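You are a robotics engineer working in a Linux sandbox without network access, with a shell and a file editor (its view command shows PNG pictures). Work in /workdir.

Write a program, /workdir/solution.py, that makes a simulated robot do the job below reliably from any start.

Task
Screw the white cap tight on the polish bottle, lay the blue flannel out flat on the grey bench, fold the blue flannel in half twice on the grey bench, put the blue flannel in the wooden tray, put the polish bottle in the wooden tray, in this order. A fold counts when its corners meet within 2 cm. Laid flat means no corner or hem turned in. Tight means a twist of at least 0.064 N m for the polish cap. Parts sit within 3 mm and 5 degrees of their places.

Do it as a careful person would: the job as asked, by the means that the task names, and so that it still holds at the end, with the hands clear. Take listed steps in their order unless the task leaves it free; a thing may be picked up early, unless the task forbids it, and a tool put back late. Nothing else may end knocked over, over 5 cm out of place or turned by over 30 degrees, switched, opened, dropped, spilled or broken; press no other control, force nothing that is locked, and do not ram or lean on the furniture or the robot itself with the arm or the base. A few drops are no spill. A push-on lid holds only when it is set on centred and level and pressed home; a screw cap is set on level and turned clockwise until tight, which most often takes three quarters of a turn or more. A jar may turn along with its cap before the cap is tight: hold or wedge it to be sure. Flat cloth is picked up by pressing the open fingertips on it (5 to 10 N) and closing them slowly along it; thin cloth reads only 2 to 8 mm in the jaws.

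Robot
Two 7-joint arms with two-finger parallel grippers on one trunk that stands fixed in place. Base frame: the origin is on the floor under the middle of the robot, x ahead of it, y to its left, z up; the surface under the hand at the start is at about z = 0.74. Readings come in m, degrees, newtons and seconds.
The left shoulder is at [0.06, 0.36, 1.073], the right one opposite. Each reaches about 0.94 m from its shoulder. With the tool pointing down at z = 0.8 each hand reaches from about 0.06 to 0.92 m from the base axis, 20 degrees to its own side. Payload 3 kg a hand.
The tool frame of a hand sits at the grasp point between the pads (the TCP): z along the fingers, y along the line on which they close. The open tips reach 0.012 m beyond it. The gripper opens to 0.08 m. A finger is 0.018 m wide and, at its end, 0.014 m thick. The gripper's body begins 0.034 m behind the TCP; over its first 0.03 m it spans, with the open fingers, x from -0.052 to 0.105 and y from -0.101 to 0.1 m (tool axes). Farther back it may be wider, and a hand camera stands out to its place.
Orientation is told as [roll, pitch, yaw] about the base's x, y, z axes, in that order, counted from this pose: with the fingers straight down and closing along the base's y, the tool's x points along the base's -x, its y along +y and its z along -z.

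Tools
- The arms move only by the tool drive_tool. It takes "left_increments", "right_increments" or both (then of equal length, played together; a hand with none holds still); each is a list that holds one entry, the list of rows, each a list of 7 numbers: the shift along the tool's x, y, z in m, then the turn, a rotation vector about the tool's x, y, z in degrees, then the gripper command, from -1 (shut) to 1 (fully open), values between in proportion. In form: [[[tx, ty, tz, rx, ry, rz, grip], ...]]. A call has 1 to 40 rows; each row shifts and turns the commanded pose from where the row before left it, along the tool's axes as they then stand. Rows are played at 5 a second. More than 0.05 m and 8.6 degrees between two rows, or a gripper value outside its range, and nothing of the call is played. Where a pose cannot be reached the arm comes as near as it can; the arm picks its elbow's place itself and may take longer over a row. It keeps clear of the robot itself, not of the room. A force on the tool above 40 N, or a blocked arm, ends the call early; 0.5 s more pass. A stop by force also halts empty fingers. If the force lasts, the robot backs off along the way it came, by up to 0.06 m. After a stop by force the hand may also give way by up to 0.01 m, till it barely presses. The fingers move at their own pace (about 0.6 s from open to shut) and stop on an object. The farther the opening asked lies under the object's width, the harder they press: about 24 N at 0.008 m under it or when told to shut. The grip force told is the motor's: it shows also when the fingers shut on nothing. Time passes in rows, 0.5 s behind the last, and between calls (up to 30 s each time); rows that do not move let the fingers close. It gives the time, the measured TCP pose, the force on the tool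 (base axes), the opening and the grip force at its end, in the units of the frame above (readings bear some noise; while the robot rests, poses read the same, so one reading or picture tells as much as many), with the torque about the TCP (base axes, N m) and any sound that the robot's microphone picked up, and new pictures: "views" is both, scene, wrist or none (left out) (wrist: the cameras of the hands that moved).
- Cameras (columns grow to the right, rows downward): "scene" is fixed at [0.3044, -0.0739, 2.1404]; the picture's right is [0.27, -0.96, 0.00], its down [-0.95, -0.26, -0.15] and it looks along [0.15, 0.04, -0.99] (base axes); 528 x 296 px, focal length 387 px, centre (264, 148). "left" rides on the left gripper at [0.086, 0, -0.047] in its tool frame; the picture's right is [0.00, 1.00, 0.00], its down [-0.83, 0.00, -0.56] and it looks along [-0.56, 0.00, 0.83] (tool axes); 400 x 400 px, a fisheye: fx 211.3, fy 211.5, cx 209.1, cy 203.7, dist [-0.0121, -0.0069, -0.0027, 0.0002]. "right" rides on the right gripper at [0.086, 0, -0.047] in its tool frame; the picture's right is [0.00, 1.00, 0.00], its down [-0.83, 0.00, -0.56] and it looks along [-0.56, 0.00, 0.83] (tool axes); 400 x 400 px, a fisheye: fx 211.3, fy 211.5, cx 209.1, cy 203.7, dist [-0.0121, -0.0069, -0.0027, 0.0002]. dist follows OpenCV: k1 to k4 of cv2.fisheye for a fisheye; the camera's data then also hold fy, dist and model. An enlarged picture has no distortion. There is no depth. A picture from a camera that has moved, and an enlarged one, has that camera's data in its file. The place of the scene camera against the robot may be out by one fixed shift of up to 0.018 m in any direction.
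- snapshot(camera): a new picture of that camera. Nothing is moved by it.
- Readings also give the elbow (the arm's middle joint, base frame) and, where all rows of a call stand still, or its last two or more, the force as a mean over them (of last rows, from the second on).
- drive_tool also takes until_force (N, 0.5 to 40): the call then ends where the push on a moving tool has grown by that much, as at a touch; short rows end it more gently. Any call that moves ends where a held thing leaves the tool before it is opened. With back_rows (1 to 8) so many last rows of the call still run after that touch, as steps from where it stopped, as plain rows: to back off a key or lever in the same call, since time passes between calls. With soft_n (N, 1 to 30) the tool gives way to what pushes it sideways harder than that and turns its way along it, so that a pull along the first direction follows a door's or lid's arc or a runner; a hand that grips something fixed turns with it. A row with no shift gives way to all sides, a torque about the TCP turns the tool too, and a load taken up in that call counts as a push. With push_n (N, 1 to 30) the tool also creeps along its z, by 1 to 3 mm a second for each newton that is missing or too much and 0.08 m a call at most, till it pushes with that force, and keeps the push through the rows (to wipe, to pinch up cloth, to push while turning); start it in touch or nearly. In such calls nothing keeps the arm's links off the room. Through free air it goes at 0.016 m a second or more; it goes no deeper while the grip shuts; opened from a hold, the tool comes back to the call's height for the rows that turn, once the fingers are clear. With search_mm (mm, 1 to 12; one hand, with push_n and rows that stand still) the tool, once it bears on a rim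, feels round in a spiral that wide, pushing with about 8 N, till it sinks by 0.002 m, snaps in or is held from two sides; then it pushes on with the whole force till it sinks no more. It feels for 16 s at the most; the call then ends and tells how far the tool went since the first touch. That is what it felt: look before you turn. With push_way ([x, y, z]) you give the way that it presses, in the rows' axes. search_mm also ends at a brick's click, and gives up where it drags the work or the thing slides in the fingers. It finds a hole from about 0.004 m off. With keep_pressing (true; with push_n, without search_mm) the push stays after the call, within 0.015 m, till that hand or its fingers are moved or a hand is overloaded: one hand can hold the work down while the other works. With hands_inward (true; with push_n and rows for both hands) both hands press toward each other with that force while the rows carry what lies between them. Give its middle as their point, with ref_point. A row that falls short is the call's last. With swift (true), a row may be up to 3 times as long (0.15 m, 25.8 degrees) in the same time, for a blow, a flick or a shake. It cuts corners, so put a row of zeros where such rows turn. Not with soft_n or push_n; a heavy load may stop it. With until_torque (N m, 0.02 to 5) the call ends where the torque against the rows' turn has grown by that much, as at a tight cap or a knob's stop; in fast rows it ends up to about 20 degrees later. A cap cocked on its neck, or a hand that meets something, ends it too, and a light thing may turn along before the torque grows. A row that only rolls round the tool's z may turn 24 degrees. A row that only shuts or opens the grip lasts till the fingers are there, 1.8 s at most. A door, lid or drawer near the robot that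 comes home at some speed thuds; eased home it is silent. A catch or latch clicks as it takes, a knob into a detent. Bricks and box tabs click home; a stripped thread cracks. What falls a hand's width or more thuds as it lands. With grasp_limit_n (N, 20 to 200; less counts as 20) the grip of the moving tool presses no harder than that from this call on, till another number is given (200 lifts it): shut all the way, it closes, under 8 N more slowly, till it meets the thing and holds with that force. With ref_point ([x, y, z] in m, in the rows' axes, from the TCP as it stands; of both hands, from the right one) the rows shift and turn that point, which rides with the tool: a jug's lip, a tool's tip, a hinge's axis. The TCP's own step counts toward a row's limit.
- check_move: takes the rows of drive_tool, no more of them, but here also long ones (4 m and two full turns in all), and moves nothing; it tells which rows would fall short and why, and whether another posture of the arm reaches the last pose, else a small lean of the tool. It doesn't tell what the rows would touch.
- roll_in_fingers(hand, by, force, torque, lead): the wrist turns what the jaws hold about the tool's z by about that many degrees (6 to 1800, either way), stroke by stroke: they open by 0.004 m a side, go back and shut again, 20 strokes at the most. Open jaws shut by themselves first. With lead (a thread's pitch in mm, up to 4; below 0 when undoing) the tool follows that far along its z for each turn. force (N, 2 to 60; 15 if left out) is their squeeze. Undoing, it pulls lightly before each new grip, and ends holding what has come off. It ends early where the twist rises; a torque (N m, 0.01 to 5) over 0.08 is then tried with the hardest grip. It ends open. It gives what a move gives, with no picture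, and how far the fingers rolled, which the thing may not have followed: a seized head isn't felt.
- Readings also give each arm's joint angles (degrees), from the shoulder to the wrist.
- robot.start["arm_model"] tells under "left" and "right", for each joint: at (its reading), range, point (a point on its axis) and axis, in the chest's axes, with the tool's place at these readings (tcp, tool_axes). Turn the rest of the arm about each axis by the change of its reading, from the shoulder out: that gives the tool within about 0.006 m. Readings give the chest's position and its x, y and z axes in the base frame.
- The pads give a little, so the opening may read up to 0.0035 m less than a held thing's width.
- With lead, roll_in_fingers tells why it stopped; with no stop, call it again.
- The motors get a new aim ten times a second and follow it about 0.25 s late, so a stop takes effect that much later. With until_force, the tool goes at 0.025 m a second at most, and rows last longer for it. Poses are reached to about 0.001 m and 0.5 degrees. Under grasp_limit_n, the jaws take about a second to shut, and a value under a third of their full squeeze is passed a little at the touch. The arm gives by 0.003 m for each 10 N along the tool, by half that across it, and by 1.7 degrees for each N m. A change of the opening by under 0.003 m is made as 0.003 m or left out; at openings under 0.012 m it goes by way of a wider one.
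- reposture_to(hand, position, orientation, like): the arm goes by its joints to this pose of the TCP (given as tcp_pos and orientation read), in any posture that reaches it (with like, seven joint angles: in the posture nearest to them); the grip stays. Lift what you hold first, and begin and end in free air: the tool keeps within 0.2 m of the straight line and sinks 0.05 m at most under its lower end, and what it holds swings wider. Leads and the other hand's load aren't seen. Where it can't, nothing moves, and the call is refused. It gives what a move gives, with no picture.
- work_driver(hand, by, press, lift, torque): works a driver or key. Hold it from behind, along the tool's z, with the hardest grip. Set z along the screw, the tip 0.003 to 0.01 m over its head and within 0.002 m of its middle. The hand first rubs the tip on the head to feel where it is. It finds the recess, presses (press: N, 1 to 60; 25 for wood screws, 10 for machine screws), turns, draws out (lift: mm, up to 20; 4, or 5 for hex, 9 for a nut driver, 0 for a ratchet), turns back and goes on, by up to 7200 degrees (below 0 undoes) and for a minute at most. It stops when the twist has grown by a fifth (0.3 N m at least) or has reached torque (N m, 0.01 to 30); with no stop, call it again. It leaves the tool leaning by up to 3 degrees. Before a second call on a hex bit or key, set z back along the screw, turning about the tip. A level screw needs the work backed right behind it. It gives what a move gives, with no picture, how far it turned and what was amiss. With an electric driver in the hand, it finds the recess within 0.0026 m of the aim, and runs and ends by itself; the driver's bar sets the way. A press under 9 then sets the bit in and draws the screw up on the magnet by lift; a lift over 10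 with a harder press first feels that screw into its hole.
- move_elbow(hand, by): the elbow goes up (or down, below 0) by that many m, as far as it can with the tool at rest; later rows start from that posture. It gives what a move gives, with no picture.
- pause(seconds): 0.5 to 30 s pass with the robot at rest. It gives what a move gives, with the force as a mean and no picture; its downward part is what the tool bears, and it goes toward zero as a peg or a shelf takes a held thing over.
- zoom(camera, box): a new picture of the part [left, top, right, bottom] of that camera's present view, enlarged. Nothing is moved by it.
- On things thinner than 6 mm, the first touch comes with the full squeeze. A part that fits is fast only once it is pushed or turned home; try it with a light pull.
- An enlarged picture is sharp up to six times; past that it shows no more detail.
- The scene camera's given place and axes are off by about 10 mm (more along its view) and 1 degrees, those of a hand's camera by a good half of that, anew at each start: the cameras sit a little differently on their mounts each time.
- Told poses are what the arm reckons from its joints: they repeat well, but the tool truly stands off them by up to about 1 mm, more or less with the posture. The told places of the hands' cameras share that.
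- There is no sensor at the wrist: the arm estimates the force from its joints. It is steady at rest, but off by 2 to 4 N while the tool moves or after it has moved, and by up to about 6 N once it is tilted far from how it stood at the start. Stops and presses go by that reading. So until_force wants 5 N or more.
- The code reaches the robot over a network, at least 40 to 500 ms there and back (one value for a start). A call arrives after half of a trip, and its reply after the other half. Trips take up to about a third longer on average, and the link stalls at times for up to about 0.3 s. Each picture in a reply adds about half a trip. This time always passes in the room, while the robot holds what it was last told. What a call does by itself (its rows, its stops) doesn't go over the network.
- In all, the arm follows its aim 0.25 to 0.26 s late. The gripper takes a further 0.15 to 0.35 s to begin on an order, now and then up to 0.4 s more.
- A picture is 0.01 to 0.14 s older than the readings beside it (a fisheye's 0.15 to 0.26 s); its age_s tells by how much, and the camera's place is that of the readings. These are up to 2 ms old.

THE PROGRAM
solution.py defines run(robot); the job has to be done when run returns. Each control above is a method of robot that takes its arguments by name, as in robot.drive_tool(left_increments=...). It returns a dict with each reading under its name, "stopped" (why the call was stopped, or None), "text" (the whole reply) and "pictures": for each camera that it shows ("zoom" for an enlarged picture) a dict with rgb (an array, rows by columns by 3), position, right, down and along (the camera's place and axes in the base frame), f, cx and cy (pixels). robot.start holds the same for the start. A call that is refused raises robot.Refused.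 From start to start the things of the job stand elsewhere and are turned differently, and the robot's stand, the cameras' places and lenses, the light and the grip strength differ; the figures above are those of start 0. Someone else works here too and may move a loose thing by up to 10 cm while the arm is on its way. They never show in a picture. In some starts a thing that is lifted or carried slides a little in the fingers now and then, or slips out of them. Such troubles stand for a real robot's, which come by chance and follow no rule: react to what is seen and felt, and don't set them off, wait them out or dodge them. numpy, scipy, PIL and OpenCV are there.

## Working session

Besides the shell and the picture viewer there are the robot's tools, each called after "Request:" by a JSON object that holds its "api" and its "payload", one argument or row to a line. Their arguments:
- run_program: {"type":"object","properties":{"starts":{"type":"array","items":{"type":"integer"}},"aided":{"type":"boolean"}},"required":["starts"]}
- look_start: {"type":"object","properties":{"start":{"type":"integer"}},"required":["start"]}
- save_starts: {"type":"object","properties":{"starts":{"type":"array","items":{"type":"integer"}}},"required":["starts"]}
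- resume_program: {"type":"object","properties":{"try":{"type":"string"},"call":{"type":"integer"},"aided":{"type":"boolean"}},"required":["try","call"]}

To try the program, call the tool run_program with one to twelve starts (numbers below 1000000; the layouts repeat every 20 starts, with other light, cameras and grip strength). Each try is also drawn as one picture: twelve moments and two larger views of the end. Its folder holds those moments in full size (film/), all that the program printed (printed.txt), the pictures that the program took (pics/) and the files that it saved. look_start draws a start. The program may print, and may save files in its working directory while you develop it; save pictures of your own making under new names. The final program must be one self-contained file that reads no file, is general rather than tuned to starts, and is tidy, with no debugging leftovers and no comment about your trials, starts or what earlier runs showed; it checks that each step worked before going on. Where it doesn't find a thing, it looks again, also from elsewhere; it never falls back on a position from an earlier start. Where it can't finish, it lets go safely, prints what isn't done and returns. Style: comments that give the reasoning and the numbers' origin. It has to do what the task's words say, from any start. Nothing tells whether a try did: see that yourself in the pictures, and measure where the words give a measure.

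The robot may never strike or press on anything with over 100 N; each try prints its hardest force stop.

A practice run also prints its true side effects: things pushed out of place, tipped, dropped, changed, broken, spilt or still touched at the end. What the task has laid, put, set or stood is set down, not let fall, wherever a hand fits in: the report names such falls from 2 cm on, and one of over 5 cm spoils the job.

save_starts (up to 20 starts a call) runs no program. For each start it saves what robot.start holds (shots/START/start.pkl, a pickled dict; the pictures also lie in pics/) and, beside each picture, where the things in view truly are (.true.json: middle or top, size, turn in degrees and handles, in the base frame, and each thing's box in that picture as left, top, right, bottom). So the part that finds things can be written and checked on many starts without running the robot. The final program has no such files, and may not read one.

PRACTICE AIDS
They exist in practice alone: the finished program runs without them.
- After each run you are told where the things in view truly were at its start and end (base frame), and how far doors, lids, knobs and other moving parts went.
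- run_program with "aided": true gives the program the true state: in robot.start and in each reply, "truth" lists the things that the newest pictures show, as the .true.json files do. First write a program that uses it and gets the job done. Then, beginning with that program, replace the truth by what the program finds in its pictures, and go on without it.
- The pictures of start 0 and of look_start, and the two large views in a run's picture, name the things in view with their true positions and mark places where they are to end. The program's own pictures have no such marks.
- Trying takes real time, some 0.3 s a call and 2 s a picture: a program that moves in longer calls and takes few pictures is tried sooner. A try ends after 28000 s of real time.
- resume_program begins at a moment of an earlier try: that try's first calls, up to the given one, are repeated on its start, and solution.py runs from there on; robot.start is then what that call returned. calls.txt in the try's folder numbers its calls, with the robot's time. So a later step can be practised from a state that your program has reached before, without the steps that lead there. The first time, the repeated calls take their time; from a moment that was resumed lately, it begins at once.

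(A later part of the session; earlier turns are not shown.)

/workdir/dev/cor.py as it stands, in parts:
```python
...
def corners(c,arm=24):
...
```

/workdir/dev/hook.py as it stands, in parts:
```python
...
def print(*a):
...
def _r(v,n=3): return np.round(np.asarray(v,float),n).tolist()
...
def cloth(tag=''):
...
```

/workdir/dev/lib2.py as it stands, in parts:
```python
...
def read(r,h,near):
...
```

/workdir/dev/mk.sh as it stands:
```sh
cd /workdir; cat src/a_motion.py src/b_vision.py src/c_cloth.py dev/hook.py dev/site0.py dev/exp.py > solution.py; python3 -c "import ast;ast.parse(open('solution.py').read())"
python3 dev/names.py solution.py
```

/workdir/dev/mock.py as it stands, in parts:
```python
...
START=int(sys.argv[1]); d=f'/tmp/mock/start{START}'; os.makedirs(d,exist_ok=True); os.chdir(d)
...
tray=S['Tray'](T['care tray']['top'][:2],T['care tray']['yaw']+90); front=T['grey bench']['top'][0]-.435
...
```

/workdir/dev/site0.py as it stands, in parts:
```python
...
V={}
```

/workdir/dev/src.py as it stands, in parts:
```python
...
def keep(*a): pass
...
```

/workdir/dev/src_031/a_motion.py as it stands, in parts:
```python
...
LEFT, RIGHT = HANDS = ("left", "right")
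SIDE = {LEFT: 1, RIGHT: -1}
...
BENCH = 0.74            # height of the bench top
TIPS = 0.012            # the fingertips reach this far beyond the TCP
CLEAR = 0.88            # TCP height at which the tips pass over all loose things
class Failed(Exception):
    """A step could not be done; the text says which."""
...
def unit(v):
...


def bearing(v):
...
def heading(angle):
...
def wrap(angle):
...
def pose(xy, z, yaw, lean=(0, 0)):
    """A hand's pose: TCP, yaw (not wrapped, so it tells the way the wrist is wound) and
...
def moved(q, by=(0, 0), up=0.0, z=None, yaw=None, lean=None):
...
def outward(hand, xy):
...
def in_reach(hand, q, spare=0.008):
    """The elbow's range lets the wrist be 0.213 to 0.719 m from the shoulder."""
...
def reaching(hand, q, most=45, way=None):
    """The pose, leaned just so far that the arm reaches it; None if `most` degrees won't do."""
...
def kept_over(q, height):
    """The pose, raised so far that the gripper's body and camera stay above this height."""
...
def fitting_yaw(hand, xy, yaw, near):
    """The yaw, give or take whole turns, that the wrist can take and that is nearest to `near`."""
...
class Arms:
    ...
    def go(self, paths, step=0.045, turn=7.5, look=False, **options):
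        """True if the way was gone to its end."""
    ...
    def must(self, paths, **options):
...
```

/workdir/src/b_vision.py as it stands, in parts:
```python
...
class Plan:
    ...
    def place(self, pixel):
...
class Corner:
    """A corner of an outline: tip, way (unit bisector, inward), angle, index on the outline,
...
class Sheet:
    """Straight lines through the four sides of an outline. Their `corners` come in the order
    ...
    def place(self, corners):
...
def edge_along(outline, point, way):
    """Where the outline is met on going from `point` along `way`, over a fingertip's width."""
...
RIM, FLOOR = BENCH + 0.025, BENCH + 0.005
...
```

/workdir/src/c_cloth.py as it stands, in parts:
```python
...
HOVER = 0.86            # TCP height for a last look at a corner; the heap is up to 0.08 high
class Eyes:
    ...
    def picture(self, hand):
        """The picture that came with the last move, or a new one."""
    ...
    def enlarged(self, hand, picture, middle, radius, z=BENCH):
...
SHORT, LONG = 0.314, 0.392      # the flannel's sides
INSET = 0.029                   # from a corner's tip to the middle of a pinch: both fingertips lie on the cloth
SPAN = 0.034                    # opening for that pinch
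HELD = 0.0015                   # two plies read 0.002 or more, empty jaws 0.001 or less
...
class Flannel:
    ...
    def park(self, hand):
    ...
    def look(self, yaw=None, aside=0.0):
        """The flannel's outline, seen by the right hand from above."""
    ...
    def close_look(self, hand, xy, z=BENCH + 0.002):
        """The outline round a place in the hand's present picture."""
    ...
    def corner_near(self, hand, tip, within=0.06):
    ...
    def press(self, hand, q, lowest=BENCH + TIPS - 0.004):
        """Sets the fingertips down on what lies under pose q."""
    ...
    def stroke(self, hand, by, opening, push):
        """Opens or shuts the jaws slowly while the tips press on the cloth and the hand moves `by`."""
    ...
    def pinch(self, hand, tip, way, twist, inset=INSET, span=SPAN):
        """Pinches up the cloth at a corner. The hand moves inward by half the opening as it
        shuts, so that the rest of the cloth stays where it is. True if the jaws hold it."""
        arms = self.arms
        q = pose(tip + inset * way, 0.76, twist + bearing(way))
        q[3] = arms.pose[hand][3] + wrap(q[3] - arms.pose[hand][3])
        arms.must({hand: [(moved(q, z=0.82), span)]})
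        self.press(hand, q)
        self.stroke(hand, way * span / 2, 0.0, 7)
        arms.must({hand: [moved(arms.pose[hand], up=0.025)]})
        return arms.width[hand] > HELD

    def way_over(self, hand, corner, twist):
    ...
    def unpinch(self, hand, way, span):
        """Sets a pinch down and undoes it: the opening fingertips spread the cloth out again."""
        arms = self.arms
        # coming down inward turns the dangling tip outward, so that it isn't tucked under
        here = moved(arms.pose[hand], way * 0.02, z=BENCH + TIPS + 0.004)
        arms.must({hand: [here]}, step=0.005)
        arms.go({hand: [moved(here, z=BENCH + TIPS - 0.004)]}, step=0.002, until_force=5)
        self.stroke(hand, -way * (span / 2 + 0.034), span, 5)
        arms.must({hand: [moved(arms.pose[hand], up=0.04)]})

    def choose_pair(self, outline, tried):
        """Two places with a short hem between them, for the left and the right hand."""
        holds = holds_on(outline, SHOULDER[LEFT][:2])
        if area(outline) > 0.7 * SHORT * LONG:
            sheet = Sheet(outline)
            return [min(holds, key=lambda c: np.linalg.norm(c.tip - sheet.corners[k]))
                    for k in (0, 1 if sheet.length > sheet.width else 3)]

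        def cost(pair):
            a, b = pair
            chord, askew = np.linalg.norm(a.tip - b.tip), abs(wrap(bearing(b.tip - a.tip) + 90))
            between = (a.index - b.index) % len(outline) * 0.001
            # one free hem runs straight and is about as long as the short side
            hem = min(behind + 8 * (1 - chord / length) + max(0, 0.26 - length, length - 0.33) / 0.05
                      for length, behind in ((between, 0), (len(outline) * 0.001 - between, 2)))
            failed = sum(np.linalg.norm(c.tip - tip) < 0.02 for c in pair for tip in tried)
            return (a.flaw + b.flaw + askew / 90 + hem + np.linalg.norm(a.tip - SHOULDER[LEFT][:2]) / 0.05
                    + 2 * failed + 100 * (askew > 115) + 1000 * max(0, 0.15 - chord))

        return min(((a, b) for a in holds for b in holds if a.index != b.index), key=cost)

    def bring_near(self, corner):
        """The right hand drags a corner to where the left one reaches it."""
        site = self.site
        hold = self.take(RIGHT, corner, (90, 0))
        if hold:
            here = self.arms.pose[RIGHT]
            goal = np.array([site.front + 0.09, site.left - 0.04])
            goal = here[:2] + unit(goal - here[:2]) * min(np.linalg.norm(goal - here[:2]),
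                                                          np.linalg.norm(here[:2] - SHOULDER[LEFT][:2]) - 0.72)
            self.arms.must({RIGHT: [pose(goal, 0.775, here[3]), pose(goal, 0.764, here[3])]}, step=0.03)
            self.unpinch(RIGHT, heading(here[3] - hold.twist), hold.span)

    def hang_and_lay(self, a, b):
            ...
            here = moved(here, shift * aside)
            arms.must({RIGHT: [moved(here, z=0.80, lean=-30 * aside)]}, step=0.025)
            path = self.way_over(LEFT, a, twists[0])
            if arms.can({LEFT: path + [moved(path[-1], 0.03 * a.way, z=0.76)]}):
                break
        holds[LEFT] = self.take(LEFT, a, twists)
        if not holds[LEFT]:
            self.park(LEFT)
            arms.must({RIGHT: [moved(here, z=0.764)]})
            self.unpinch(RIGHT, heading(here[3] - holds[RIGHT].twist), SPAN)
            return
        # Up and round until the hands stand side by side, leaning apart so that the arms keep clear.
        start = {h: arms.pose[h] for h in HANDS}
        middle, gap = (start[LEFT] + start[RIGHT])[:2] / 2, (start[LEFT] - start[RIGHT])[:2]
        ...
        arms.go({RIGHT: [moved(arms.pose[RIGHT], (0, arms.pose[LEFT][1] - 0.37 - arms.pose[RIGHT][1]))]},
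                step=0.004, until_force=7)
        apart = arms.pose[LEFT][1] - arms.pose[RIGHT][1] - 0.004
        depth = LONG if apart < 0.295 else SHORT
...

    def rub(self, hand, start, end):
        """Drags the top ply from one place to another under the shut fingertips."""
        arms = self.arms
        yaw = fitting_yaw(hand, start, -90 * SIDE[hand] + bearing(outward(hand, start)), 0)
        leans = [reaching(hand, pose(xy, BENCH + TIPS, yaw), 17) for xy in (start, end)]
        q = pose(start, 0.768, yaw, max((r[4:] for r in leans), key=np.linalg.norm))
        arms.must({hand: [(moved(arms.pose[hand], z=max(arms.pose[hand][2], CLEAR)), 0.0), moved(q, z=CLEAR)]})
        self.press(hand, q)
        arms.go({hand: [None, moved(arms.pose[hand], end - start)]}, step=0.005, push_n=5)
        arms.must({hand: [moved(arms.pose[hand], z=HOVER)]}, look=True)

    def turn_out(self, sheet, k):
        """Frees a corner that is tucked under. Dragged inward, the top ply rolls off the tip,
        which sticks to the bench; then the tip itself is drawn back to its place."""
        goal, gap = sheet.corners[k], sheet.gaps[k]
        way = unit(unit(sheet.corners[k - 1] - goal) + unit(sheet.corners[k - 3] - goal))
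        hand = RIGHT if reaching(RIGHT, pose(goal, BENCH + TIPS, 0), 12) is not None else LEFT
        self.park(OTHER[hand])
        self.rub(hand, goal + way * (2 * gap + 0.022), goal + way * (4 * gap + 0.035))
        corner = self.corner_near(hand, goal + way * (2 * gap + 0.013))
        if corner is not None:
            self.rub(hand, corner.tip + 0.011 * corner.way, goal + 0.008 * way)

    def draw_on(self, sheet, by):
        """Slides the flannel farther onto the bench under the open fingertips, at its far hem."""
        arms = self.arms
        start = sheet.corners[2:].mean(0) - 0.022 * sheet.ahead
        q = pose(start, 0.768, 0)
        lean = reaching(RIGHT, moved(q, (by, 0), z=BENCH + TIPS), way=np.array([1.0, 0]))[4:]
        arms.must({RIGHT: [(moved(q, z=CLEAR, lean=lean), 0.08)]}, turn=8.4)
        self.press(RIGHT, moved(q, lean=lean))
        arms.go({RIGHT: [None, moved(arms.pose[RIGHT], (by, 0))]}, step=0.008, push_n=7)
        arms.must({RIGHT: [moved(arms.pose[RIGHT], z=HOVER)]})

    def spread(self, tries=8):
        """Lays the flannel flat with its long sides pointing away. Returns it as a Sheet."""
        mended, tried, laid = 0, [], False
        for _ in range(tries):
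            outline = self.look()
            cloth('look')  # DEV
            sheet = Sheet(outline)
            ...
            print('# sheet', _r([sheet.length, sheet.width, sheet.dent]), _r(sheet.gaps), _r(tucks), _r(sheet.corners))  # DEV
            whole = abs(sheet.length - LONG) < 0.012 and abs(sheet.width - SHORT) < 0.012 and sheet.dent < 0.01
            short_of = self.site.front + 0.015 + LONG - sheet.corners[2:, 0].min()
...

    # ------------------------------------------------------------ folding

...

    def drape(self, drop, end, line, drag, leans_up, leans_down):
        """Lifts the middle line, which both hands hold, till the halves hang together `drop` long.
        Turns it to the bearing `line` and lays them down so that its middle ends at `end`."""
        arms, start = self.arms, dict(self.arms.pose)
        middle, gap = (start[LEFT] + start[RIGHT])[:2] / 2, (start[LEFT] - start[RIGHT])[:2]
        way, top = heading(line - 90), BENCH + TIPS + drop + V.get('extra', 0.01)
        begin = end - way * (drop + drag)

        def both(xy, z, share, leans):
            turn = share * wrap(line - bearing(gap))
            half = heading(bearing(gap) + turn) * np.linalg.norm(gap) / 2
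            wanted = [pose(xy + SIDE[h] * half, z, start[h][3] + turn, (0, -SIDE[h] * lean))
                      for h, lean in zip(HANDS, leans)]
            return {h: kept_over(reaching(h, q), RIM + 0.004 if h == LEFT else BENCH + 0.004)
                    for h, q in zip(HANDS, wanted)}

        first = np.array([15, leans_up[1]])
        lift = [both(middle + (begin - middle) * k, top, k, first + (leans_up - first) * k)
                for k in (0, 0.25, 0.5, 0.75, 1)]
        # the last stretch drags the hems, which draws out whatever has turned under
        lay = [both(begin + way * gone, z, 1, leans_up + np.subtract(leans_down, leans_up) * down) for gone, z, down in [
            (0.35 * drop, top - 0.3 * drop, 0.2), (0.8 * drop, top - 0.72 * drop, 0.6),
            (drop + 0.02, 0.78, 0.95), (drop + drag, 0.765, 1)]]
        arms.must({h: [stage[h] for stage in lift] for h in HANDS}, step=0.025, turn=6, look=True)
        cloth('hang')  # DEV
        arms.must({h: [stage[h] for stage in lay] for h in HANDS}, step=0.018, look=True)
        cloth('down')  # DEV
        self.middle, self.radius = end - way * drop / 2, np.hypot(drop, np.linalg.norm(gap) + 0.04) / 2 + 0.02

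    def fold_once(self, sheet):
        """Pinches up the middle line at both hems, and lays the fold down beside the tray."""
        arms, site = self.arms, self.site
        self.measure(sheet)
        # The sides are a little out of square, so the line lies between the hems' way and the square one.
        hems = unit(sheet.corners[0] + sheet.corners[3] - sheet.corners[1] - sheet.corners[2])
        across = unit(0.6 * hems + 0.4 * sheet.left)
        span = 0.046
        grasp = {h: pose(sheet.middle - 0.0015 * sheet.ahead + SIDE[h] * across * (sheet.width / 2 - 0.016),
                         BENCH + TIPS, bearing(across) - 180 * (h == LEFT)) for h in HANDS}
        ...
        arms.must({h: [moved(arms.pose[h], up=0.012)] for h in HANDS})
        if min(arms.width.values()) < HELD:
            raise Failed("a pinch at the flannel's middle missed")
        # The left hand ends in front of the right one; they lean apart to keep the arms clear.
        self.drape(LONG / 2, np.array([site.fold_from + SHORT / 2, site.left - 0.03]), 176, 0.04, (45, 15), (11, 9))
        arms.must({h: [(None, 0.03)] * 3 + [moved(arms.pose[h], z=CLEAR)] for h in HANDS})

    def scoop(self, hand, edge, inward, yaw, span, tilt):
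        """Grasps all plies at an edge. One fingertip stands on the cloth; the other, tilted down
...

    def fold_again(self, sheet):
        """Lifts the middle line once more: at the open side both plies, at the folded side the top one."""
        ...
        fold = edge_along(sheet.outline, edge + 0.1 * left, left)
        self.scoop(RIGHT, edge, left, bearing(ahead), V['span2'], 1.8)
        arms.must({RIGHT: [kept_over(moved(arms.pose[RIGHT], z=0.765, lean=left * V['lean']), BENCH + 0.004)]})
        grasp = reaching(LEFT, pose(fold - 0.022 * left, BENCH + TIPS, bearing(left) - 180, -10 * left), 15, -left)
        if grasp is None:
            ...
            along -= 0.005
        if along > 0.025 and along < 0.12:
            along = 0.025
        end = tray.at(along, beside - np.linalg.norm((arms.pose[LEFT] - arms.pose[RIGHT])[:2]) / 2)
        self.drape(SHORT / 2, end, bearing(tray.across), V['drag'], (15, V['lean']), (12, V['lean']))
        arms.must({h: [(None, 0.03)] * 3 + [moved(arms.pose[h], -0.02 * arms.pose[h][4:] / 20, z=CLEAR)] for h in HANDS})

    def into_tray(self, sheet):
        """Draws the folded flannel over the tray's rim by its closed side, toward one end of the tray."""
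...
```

View /workdir/dev/m.png

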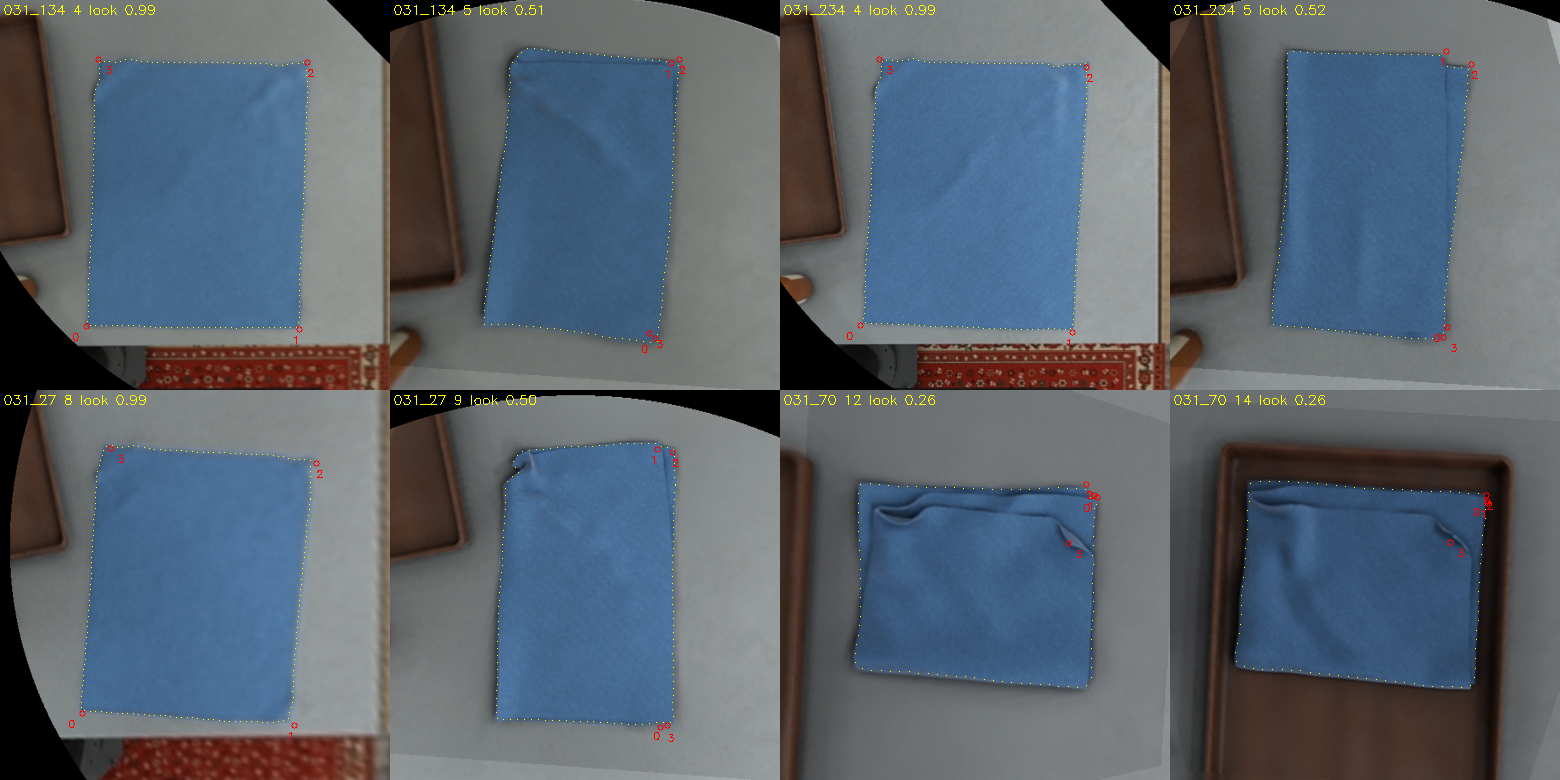

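```bash
cd /workdir; python3 dev/keeps.py 6 260 look '033_start353@0:4' '031_start164@0:4' '031_start3@0:4' '031_start92@0:4' '033_start249@0:5'; grep -E "^take|apart|# sheet" runs/033_start353/log.txt runs/031_start164/log.txt | cut -c1-150
```

```text
runs/033_start353/log.txt:# sheet [0.185, 0.183, 0.024] [0.007, 0.054, 0.018, 0.027] [0.007, 0.054, 0.018, 0.027] [[0.572, -0.156], [0.504, -0.374], [
runs/033_start353/log.txt:take right 0 [0.742, -0.276] [-0.74, 0.673] 0.8809475237934754
runs/033_start353/log.txt:take left -90 [0.607, -0.129] [-0.129, -0.992] 3.0
runs/033_start353/log.txt:apart 0.22959999999999997 {'left': 0.0024, 'right': 0.0024}
runs/033_start353/log.txt:# sheet [0.383, 0.31, 0.011] [0.003, 0.014, 0.006, 0.01] [0.0, 0.014, 0.0, 0.0] [[0.456, -0.013], [0.387, -0.31], [0.78, -0.
runs/033_start353/log.txt:# sheet [0.39, 0.304, 0.007] [0.0, 0.004, 0.002, 0.009] [0.0, 0.0, 0.0, 0.0] [[0.481, -0.029], [0.437, -0.323], [0.828, -0.3
runs/033_start353/log.txt:# sheet [0.314, 0.198, 0.002] [0.001, 0.003, 0.009, 0.0] [[0.431, -0.068], [0.413, -0.263], [0.73, -0.291], [0.739, -0.091]]
runs/033_start353/log.txt:# sheet [0.17, 0.202, 0.02] [0.008, 0.02, 0.012, 0.001] [[0.617, -0.067], [0.637, -0.28], [0.819, -0.253], [0.775, -0.066]]
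runs/031_start164/log.txt:# sheet [0.186, 0.168, 0.024] [0.014, 0.074, 0.009, 0.01] [[0.56, -0.223], [0.346, -0.402], [0.659, -0.392], [0.618, -0.238]
runs/031_start164/log.txt:take right 0 [0.641, -0.412] [-0.315, 0.949] 0.4979370871992057
runs/031_start164/log.txt:take left -90 [0.525, -0.193] [0.408, -0.913] 0.6843448486411781
runs/031_start164/log.txt:apart 0.2571 {'left': 0.0026, 'right': 0.003}
runs/031_start164/log.txt:# sheet [0.384, 0.308, 0.011] [0.001, 0.005, 0.016, 0.008] [[0.374, -0.159], [0.332, -0.462], [0.713, -0.523], [0.753, -0.21
runs/031_start164/log.txt:take right 0 [0.745, -0.227] [-0.833, -0.553] 0.6101679677569598
runs/031_start164/log.txt:take right -90 [0.75, -0.221] [-0.827, -0.562] 1.6495416119661666
runs/031_start164/log.txt:take left 0 [0.373, -0.16] [0.589, -0.808] 0.5460757770852795
runs/031_start164/log.txt:apart 0.35679999999999995 {'left': 0.0026, 'right': 0.0019}
runs/031_start164/log.txt:# sheet [0.31, 0.39, 0.009] [0.003, 0.006, 0.018, 0.0] [[0.342, -0.204], [0.325, -0.589], [0.64, -0.603], [0.646, -0.209]]
runs/031_start164/log.txt:take right 0 [0.647, -0.204] [-0.728, -0.685] 0.6253254387890048
runs/031_start164/log.txt:take left -90 [0.343, -0.2] [0.652, -0.758] 0.40387557618181674
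runs/031_start164/log.txt:apart 0.2585 {'left': 0.0026, 'right': 0.0022}
runs/031_start164/log.txt:# sheet [0.39, 0.312, 0.002] [0.0, 0.01, 0.004, 0.009] [[0.336, -0.161], [0.312, -0.468], [0.708, -0.496], [0.718, -0.179]]
```

View /workdir/dev/m.png

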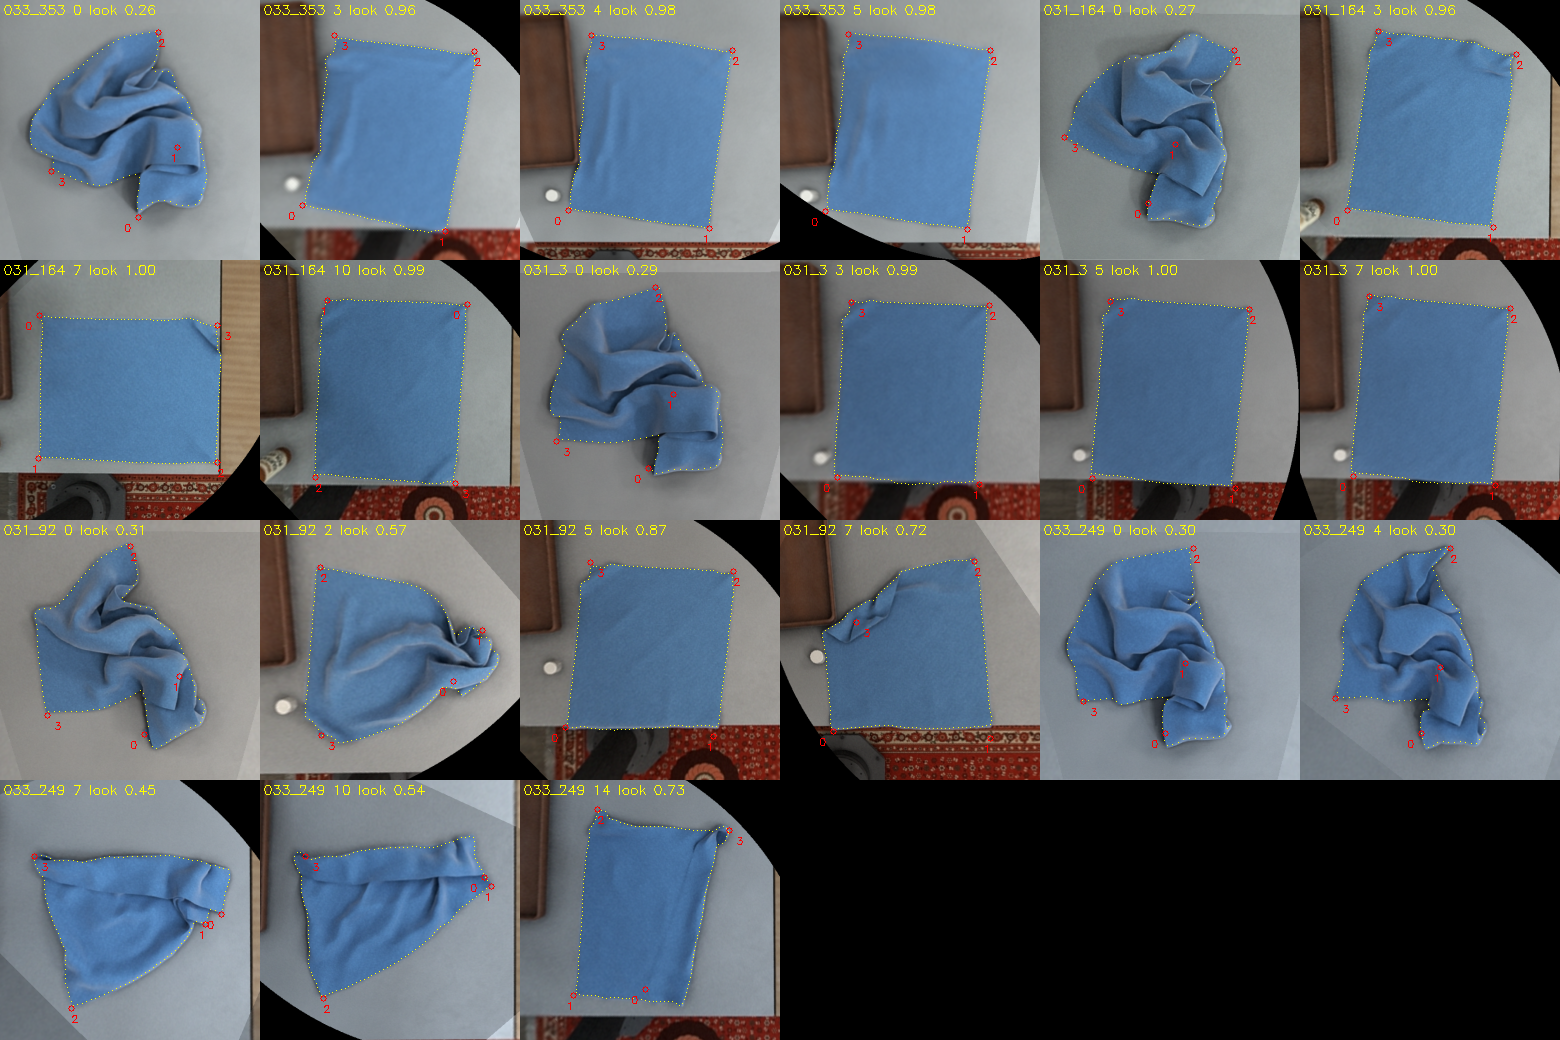

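```bash
cd /workdir; cp -r src dev/src_033; python3 - <<'EOF'
import re
p='src/c_cloth.py'; s=open(p).read()
def rep(a,b,n=1):
    global s
    assert s.count(a)>=1,a
    s=s.replace(a,b,n)
rep("""        arms.must({hand: [moved(arms.pose[hand], up=0.025)]})
        return arms.width[hand] > HELD""","""        return arms.go({hand: [moved(arms.pose[hand], up=0.025)]}) and arms.width[hand] > HELD""")
rep("span / 2 + 0.034","span / 2 + 0.026")
rep("""            return [min(holds, key=lambda c: np.linalg.norm(c.tip - sheet.corners[k]))
                    for k in (0, 1 if sheet.length > sheet.width else 3)]""",
"""            return [min(holds, key=lambda c: np.linalg.norm(c.tip - sheet.corners[k])) for k in (0, 3)]""")
rep("self.arms.must({RIGHT: [pose(goal, 0.775, here[3]), pose(goal, 0.764, here[3])]}, step=0.03)",
    "self.arms.must({RIGHT: [moved(here, z=0.79), pose(goal, 0.79, here[3])]}, step=0.03)")
rep("arms.must({RIGHT: [moved(here, z=0.764)]})","arms.must({RIGHT: [moved(here, z=0.78)]})")
rep("""                step=0.004, until_force=7)
""","""                step=0.004, until_force=6)
        self.check_held()
""")
rep("""    def choose_pair(""","""    def check_held(self):
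        if min(self.arms.width.values()) < HELD:
            raise Failed("the flannel is not in both hands")

    def let_go(self):
        \"\"\"Lowers whatever part of the flannel is still held onto the middle of its place, and opens.\"\"\"
        arms, site = self.arms, self.site
        holding = [h for h in HANDS if arms.opening[h] < 0.002 and arms.width[h] > HELD]
        for hand in HANDS:
            if hand not in holding:
                arms.go({hand: [(moved(arms.pose[hand], up=0.02), 0.04)]})
                self.park(hand)
        if any(arms.pose[h][2] > 0.8 for h in holding):
            middle = np.mean([arms.pose[h][:2] for h in holding], 0)
            by = np.array([site.front + 0.2, site.left - 0.15]) - middle
            by *= next((k for k in (1, 0.75, 0.5, 0.25) if all(
                reaching(h, moved(arms.pose[h], k * by, z=0.79, lean=(0, 0)), 25) is not None for h in holding)), 0)
            arms.go({h: [moved(arms.pose[h], 0.6 * by), moved(arms.pose[h], by, z=0.79)] for h in holding}, step=0.03)
            self.middle, self.radius = middle + by, 0.3
        if holding:
            arms.go({h: [(None, 0.04)] * 3 + [moved(arms.pose[h], z=CLEAR)] for h in holding})

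    def choose_pair(""")
# rub / turn_out
a=s.index("    def rub("); b=s.index("    def draw_on(")
s=s[:a]+'''    def rub(self, hand, start, end):
        """Drags the top ply from one place to another under the shut fingertips."""
        arms = self.arms
        yaw = fitting_yaw(hand, start, bearing(outward(hand, start)), 0)
        leans = [reaching(hand, pose(xy, BENCH + TIPS, yaw), 25) for xy in (start, end)]
        if any(lean is None for lean in leans):
            raise Failed("a corner of the flannel is out of reach")
        q = pose(start, 0.768, yaw, max((r[4:] for r in leans), key=np.linalg.norm))
        arms.must({hand: [(moved(arms.pose[hand], z=max(arms.pose[hand][2], CLEAR)), 0.0), moved(q, z=CLEAR)]})
        self.press(hand, q)
        arms.go({hand: [None, moved(arms.pose[hand], end - start)]}, step=0.005, push_n=5)
        arms.must({hand: [moved(arms.pose[hand], z=HOVER)]}, look=True)

    def turn_out(self, sheet, k):
        """Frees a corner that is turned in. Lifted from behind, the tip drops out; it is set down
        trailing, and drawn back to its place."""
        arms, goal, gap = self.arms, sheet.corners[k], sheet.gaps[k]
        corner = Corner(sheet.outline, np.linalg.norm(sheet.outline - goal, axis=1).argmin())
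        corner.way = way = unit(unit(sheet.corners[k - 1] - goal) + unit(sheet.corners[k - 3] - goal))
        corner.tip = goal + 2 * gap * way
        paths = (self.way_over(RIGHT, corner, twist) for twist in (90, -90))
        path = min(paths, key=lambda p: abs(p[-1][3] - bearing(outward(RIGHT, goal)) - 45))
        arms.must({RIGHT: path})
        if self.pinch(RIGHT, corner.tip, way, path[-1][3] - bearing(way)):
            here, flap = arms.pose[RIGHT], 2 * gap + 0.012
            arms.must({RIGHT: [moved(here, z=0.77 + flap), moved(here, 0.5 * flap * way, z=0.76 + 0.7 * flap),
                               moved(here, 1.3 * flap * way, z=0.762), (None, SPAN), None,
                               moved(here, 1.3 * flap * way, z=HOVER)]}, step=0.012, look=True)
            corner = self.corner_near(RIGHT, goal + 1.3 * flap * way)
            if corner is not None:
                self.rub(RIGHT, corner.tip + 0.014 * corner.way, goal + 0.01 * way)

    def draw_out(self, sheet):
        """Pulls out a wrinkle by the corner whose two sides fall shortest."""
        sides = np.roll(sheet.corners, -1, 0) - sheet.corners
        missing = np.maximum([SHORT, LONG, SHORT, LONG] - np.linalg.norm(sides, axis=1), 0)
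        stretched = sides * (missing / np.linalg.norm(sides, axis=1))[:, None]
        pulls = np.roll(stretched, 1, 0) - stretched
        k = 2 + np.linalg.norm(pulls[2:], axis=1).argmax()
        start = sheet.corners[k] + (0.016 + sheet.gaps[k]) * unit(sheet.middle - sheet.corners[k])
        self.rub(RIGHT, start, start + 1.2 * pulls[k])

'''+s[b:]
a=s.index("            whole = abs(sheet.length"); b=s.index("    # ------------------------------------------------------------ folding")
s=s[:a]+'''            slack = np.array([LONG - sheet.length, SHORT - sheet.width])
            whole = -0.012 < slack.min() and slack.max() < 0.035 and sheet.dent < 0.015
            short_of = self.site.front + 0.015 + LONG - sheet.corners[2:, 0].min()
            try:
                if laid and short_of > 0.008 and abs(slack[1]) < 0.02 and sheet.length > 0.17:
                    laid = False
                    self.draw_on(sheet, short_of + 0.005)
                elif whole and max(tucks) < 0.006 and slack.max() < 0.01 and sheet.dent < 0.01:
                    return sheet
                elif whole and mended < 3 and max(tucks) < 0.045:
                    mended += 1
                    if max(tucks) < 0.006:
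                        self.draw_out(sheet)
                    else:
                        self.turn_out(sheet, int(np.argmax(tucks)))
                else:
                    a, b = self.choose_pair(outline, tried)
                    mended, laid = 0, in_reach(LEFT, pose(a.tip + (INSET + SPAN / 2) * a.way, 0.752, 0))
                    if laid:
                        tried += [a.tip, b.tip]
                        self.hang_and_lay(a, b)
                    else:
                        self.bring_near(a)
            except Failed as trouble:
                print('# trouble', trouble)  # DEV
                self.let_go()
        raise Failed("the flannel is not laid flat")

'''+s[b:]
a=s.index("    def drape("); b=s.index("    def fold_once(")
s=s[:a]+'''    def drape(self, drop, end, line, drag, leans_up, leans_down):
        """Lifts the middle line, which both hands hold, till the halves hang together `drop` long.
        Turns it to the bearing `line` and lays them down so that its middle ends at `end`."""
        arms, start = self.arms, dict(self.arms.pose)
        middle, gap = (start[LEFT] + start[RIGHT])[:2] / 2, (start[LEFT] - start[RIGHT])[:2]
        way, top = heading(line - 90), BENCH + TIPS + drop - 0.012

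        def both(xy, z, share, leans):
            turn = share * wrap(line - bearing(gap))
            half = heading(bearing(gap) + turn) * np.linalg.norm(gap) / 2
            return {h: pose(xy + SIDE[h] * half, z, start[h][3] + turn, (0, -SIDE[h] * lean))
                    for h, lean in zip(HANDS, leans)}

        while drag > 0.03 and any(reaching(h, q, 12) is None
                                  for h, q in both(end - way * (drop + drag), top, 1, leans_up).items()):
            drag -= 0.005
        print('# drag', drag)  # DEV
        begin = end - way * (drop + drag)
        first = np.minimum(leans_up, (15, 30))
        lift = [both(middle + (begin - middle) * k, top + 0.025, k, first + (leans_up - first) * k)
                for k in (0, 0.25, 0.5, 0.75, 1)]
        # A shallow start sweeps the hems back; the last stretch draws out whatever has turned under.
        lay = [both(begin + way * gone, z, 1, leans_up + np.subtract(leans_down, leans_up) * down) for gone, z, down in [
            (0, top, 0), (0.15 * drop + 0.65 * drag, top - 0.28 * drop, 0.2),
            (0.7 * drop + 0.65 * drag, top - 0.7 * drop, 0.7), (drop + 0.7 * drag, 0.78, 1), (drop + drag, 0.765, 1)]]
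        for stages, step in ((lift, 0.025), (lay, 0.018)):
            arms.must({h: [kept_over(reaching(h, stage[h]), RIM + 0.004 if h == LEFT else BENCH + 0.004)
                           for stage in stages] for h in HANDS}, step=step, turn=6, look=True)
            cloth('hang' if stages is lift else 'down')  # DEV
            self.check_held()
        self.middle, self.radius = end - way * drop / 2, np.hypot(drop, np.linalg.norm(gap) + 0.04) / 2 + 0.02

'''+s[b:]
rep("across = unit(0.6 * hems + 0.4 * sheet.left)","across = unit(V['hems'] * hems + (1 - V['hems']) * sheet.left)")
rep("sheet.middle - 0.0015 * sheet.ahead","sheet.middle - V['back'] * sheet.ahead")
rep("""        if min(arms.width.values()) < HELD:
            raise Failed("a pinch at the flannel's middle missed")
""","""        self.check_held()
""",2)
rep("176, 0.04, (45, 15), (11, 9))","176, 0.1, (45, 15), (11, 9))")
a=s.index("        self.scoop(RIGHT, edge, left, bearing(ahead), V['span2'], 1.8)"); b=s.index("        grasp = reaching(LEFT, pose(fold - 0.022")
s=s[:a]+'''        if V['how'] == 'scoop':
            self.scoop(RIGHT, edge, left, bearing(ahead), V['span2'], 1.8)
            arms.must({RIGHT: [kept_over(moved(arms.pose[RIGHT], z=0.765, lean=left * 28), BENCH + 0.004)]})
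        else:
            self.nip(edge, left, span)
'''+s[b:]
rep("    def fold_again(",'''    def nip(self, edge, inward, span):
        """Pinches along the open side with the fingertips' outer edges, on the lower ply's margin."""
        arms = self.arms
        yaw = bearing(inward) - 180
        for _ in range(3):
            above = pose(edge, 0.83, yaw, inward * 25)
            here = arms.pose[RIGHT]
            arms.must({RIGHT: [(moved(here, z=max(here[2], 0.83)), span), moved(above, z=max(0.83, min(here[2], 0.93))),
                               above]}, turn=8.4, look=True)
            outline = self.close_look(RIGHT, edge, BENCH + 0.002)
            edge = edge_along(outline, edge + 0.03 * inward, -inward)
            self.eyes.enlarged(RIGHT, self.eyes.picture(RIGHT), edge, 0.04)  # DEV
            self.press(RIGHT, pose(edge + V['nip'] * inward, 0.77, yaw, inward * 25))
            self.stroke(RIGHT, np.zeros(2), 0.0, 7)
            arms.go({RIGHT: [moved(arms.pose[RIGHT], up=0.015)]}, look=True)
            cloth('nip')  # DEV
            if arms.width[RIGHT] > HELD:
                return

    def fold_again(''')
rep("self.drape(SHORT / 2, end, bearing(tray.across), V['drag'], (15, V['lean']), (12, V['lean']))",
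    "self.drape(SHORT / 2, end, bearing(tray.across), V['drag'], (15, V['lean']), (12, 25))")
rep("""        if along > 0.025 and along < 0.12:
            along = 0.025
""","")
open(p,'w').write(s)
EOF
cat > dev/exp.py <<'EOF'
def inspect(F,tag,points,yaw):
    for p in points:
        F.arms.must({RIGHT:[(moved(F.arms.pose[RIGHT],z=max(F.arms.pose[RIGHT][2],0.9)),0.08),pose(p+0.02*heading(yaw),0.88,yaw)]},turn=8.4,look=True)
        pic=F.eyes.picture(RIGHT); keep(tag,p,pic,F.eyes.enlarged(RIGHT,pic,p,0.045),F.eyes.white[RIGHT])
def run(robot):
    arms,eyes,site,F=begin(robot); v=(START//20)%12
    V.update(how=['scoop','nip'][v%2],drag=0.13,off=0.0,span2=0.046,lean=[[30,60],[25,25]][v%2][v//2%2],nip=[0.0055,0.002][v//2%2],tilt=6.5,zt=0.818,
             hems=[0.3,0.3,0.0][v//4],back=[0.005,0.008][v%2])
    print('# variant',V,site.fold_from)
    try:
        sheet=F.spread(6); F.fold_once(sheet); sheet=Sheet(F.look()); cloth('fold1')
        print('# sheet', _r([sheet.length, sheet.width, sheet.dent]), _r(sheet.gaps), _r(sheet.corners))
        inspect(F,'one',sheet.corners[1:3],-90)
        F.fold_again(sheet); sheet=Sheet(F.look()); C=cloth('fold2')
        print('# sheet', _r([sheet.length, sheet.width, sheet.dent]), _r(sheet.gaps), _r(sheet.corners))
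        inspect(F,'two',sheet.corners[1:2],-100+bearing(outward(RIGHT,sheet.corners[1])))
        F.into_tray(sheet); F.look(); cloth('tray')
    except Failed as e: print('FAILED',e)
EOF
sh dev/mk.sh; for s in 494 517 525 544 567 590 613 626 640 661 682 715; do python3 dev/mock.py $s FAILED '# drag' '# trouble' | tr '\n' ' '; echo $(( (s/20)%12 )); done
```

```text
494 t=237 # drag 0.1 # drag 0.13 0
517 t=227 # drag 0.1 # drag 0.13 1
525 t=237 # drag 0.1 # drag 0.13 2
544 t=226 # drag 0.1 # drag 0.13 3
567 t=253 # drag 0.1 # drag 0.13 4
590 t=250 # drag 0.1 # drag 0.13 5
613 t=238 # drag 0.1 # drag 0.13 6
626 t=248 # drag 0.08499999999999999 # drag 0.13 7
640 t=238 # drag 0.1 # drag 0.13 8
661 t=253 # drag 0.1 # drag 0.13 9
682 t=257 # drag 0.1 # drag 0.13 10
JOINT7 right 124 drape 715 t=232 # drag 0.1 # drag 0.13 11
```

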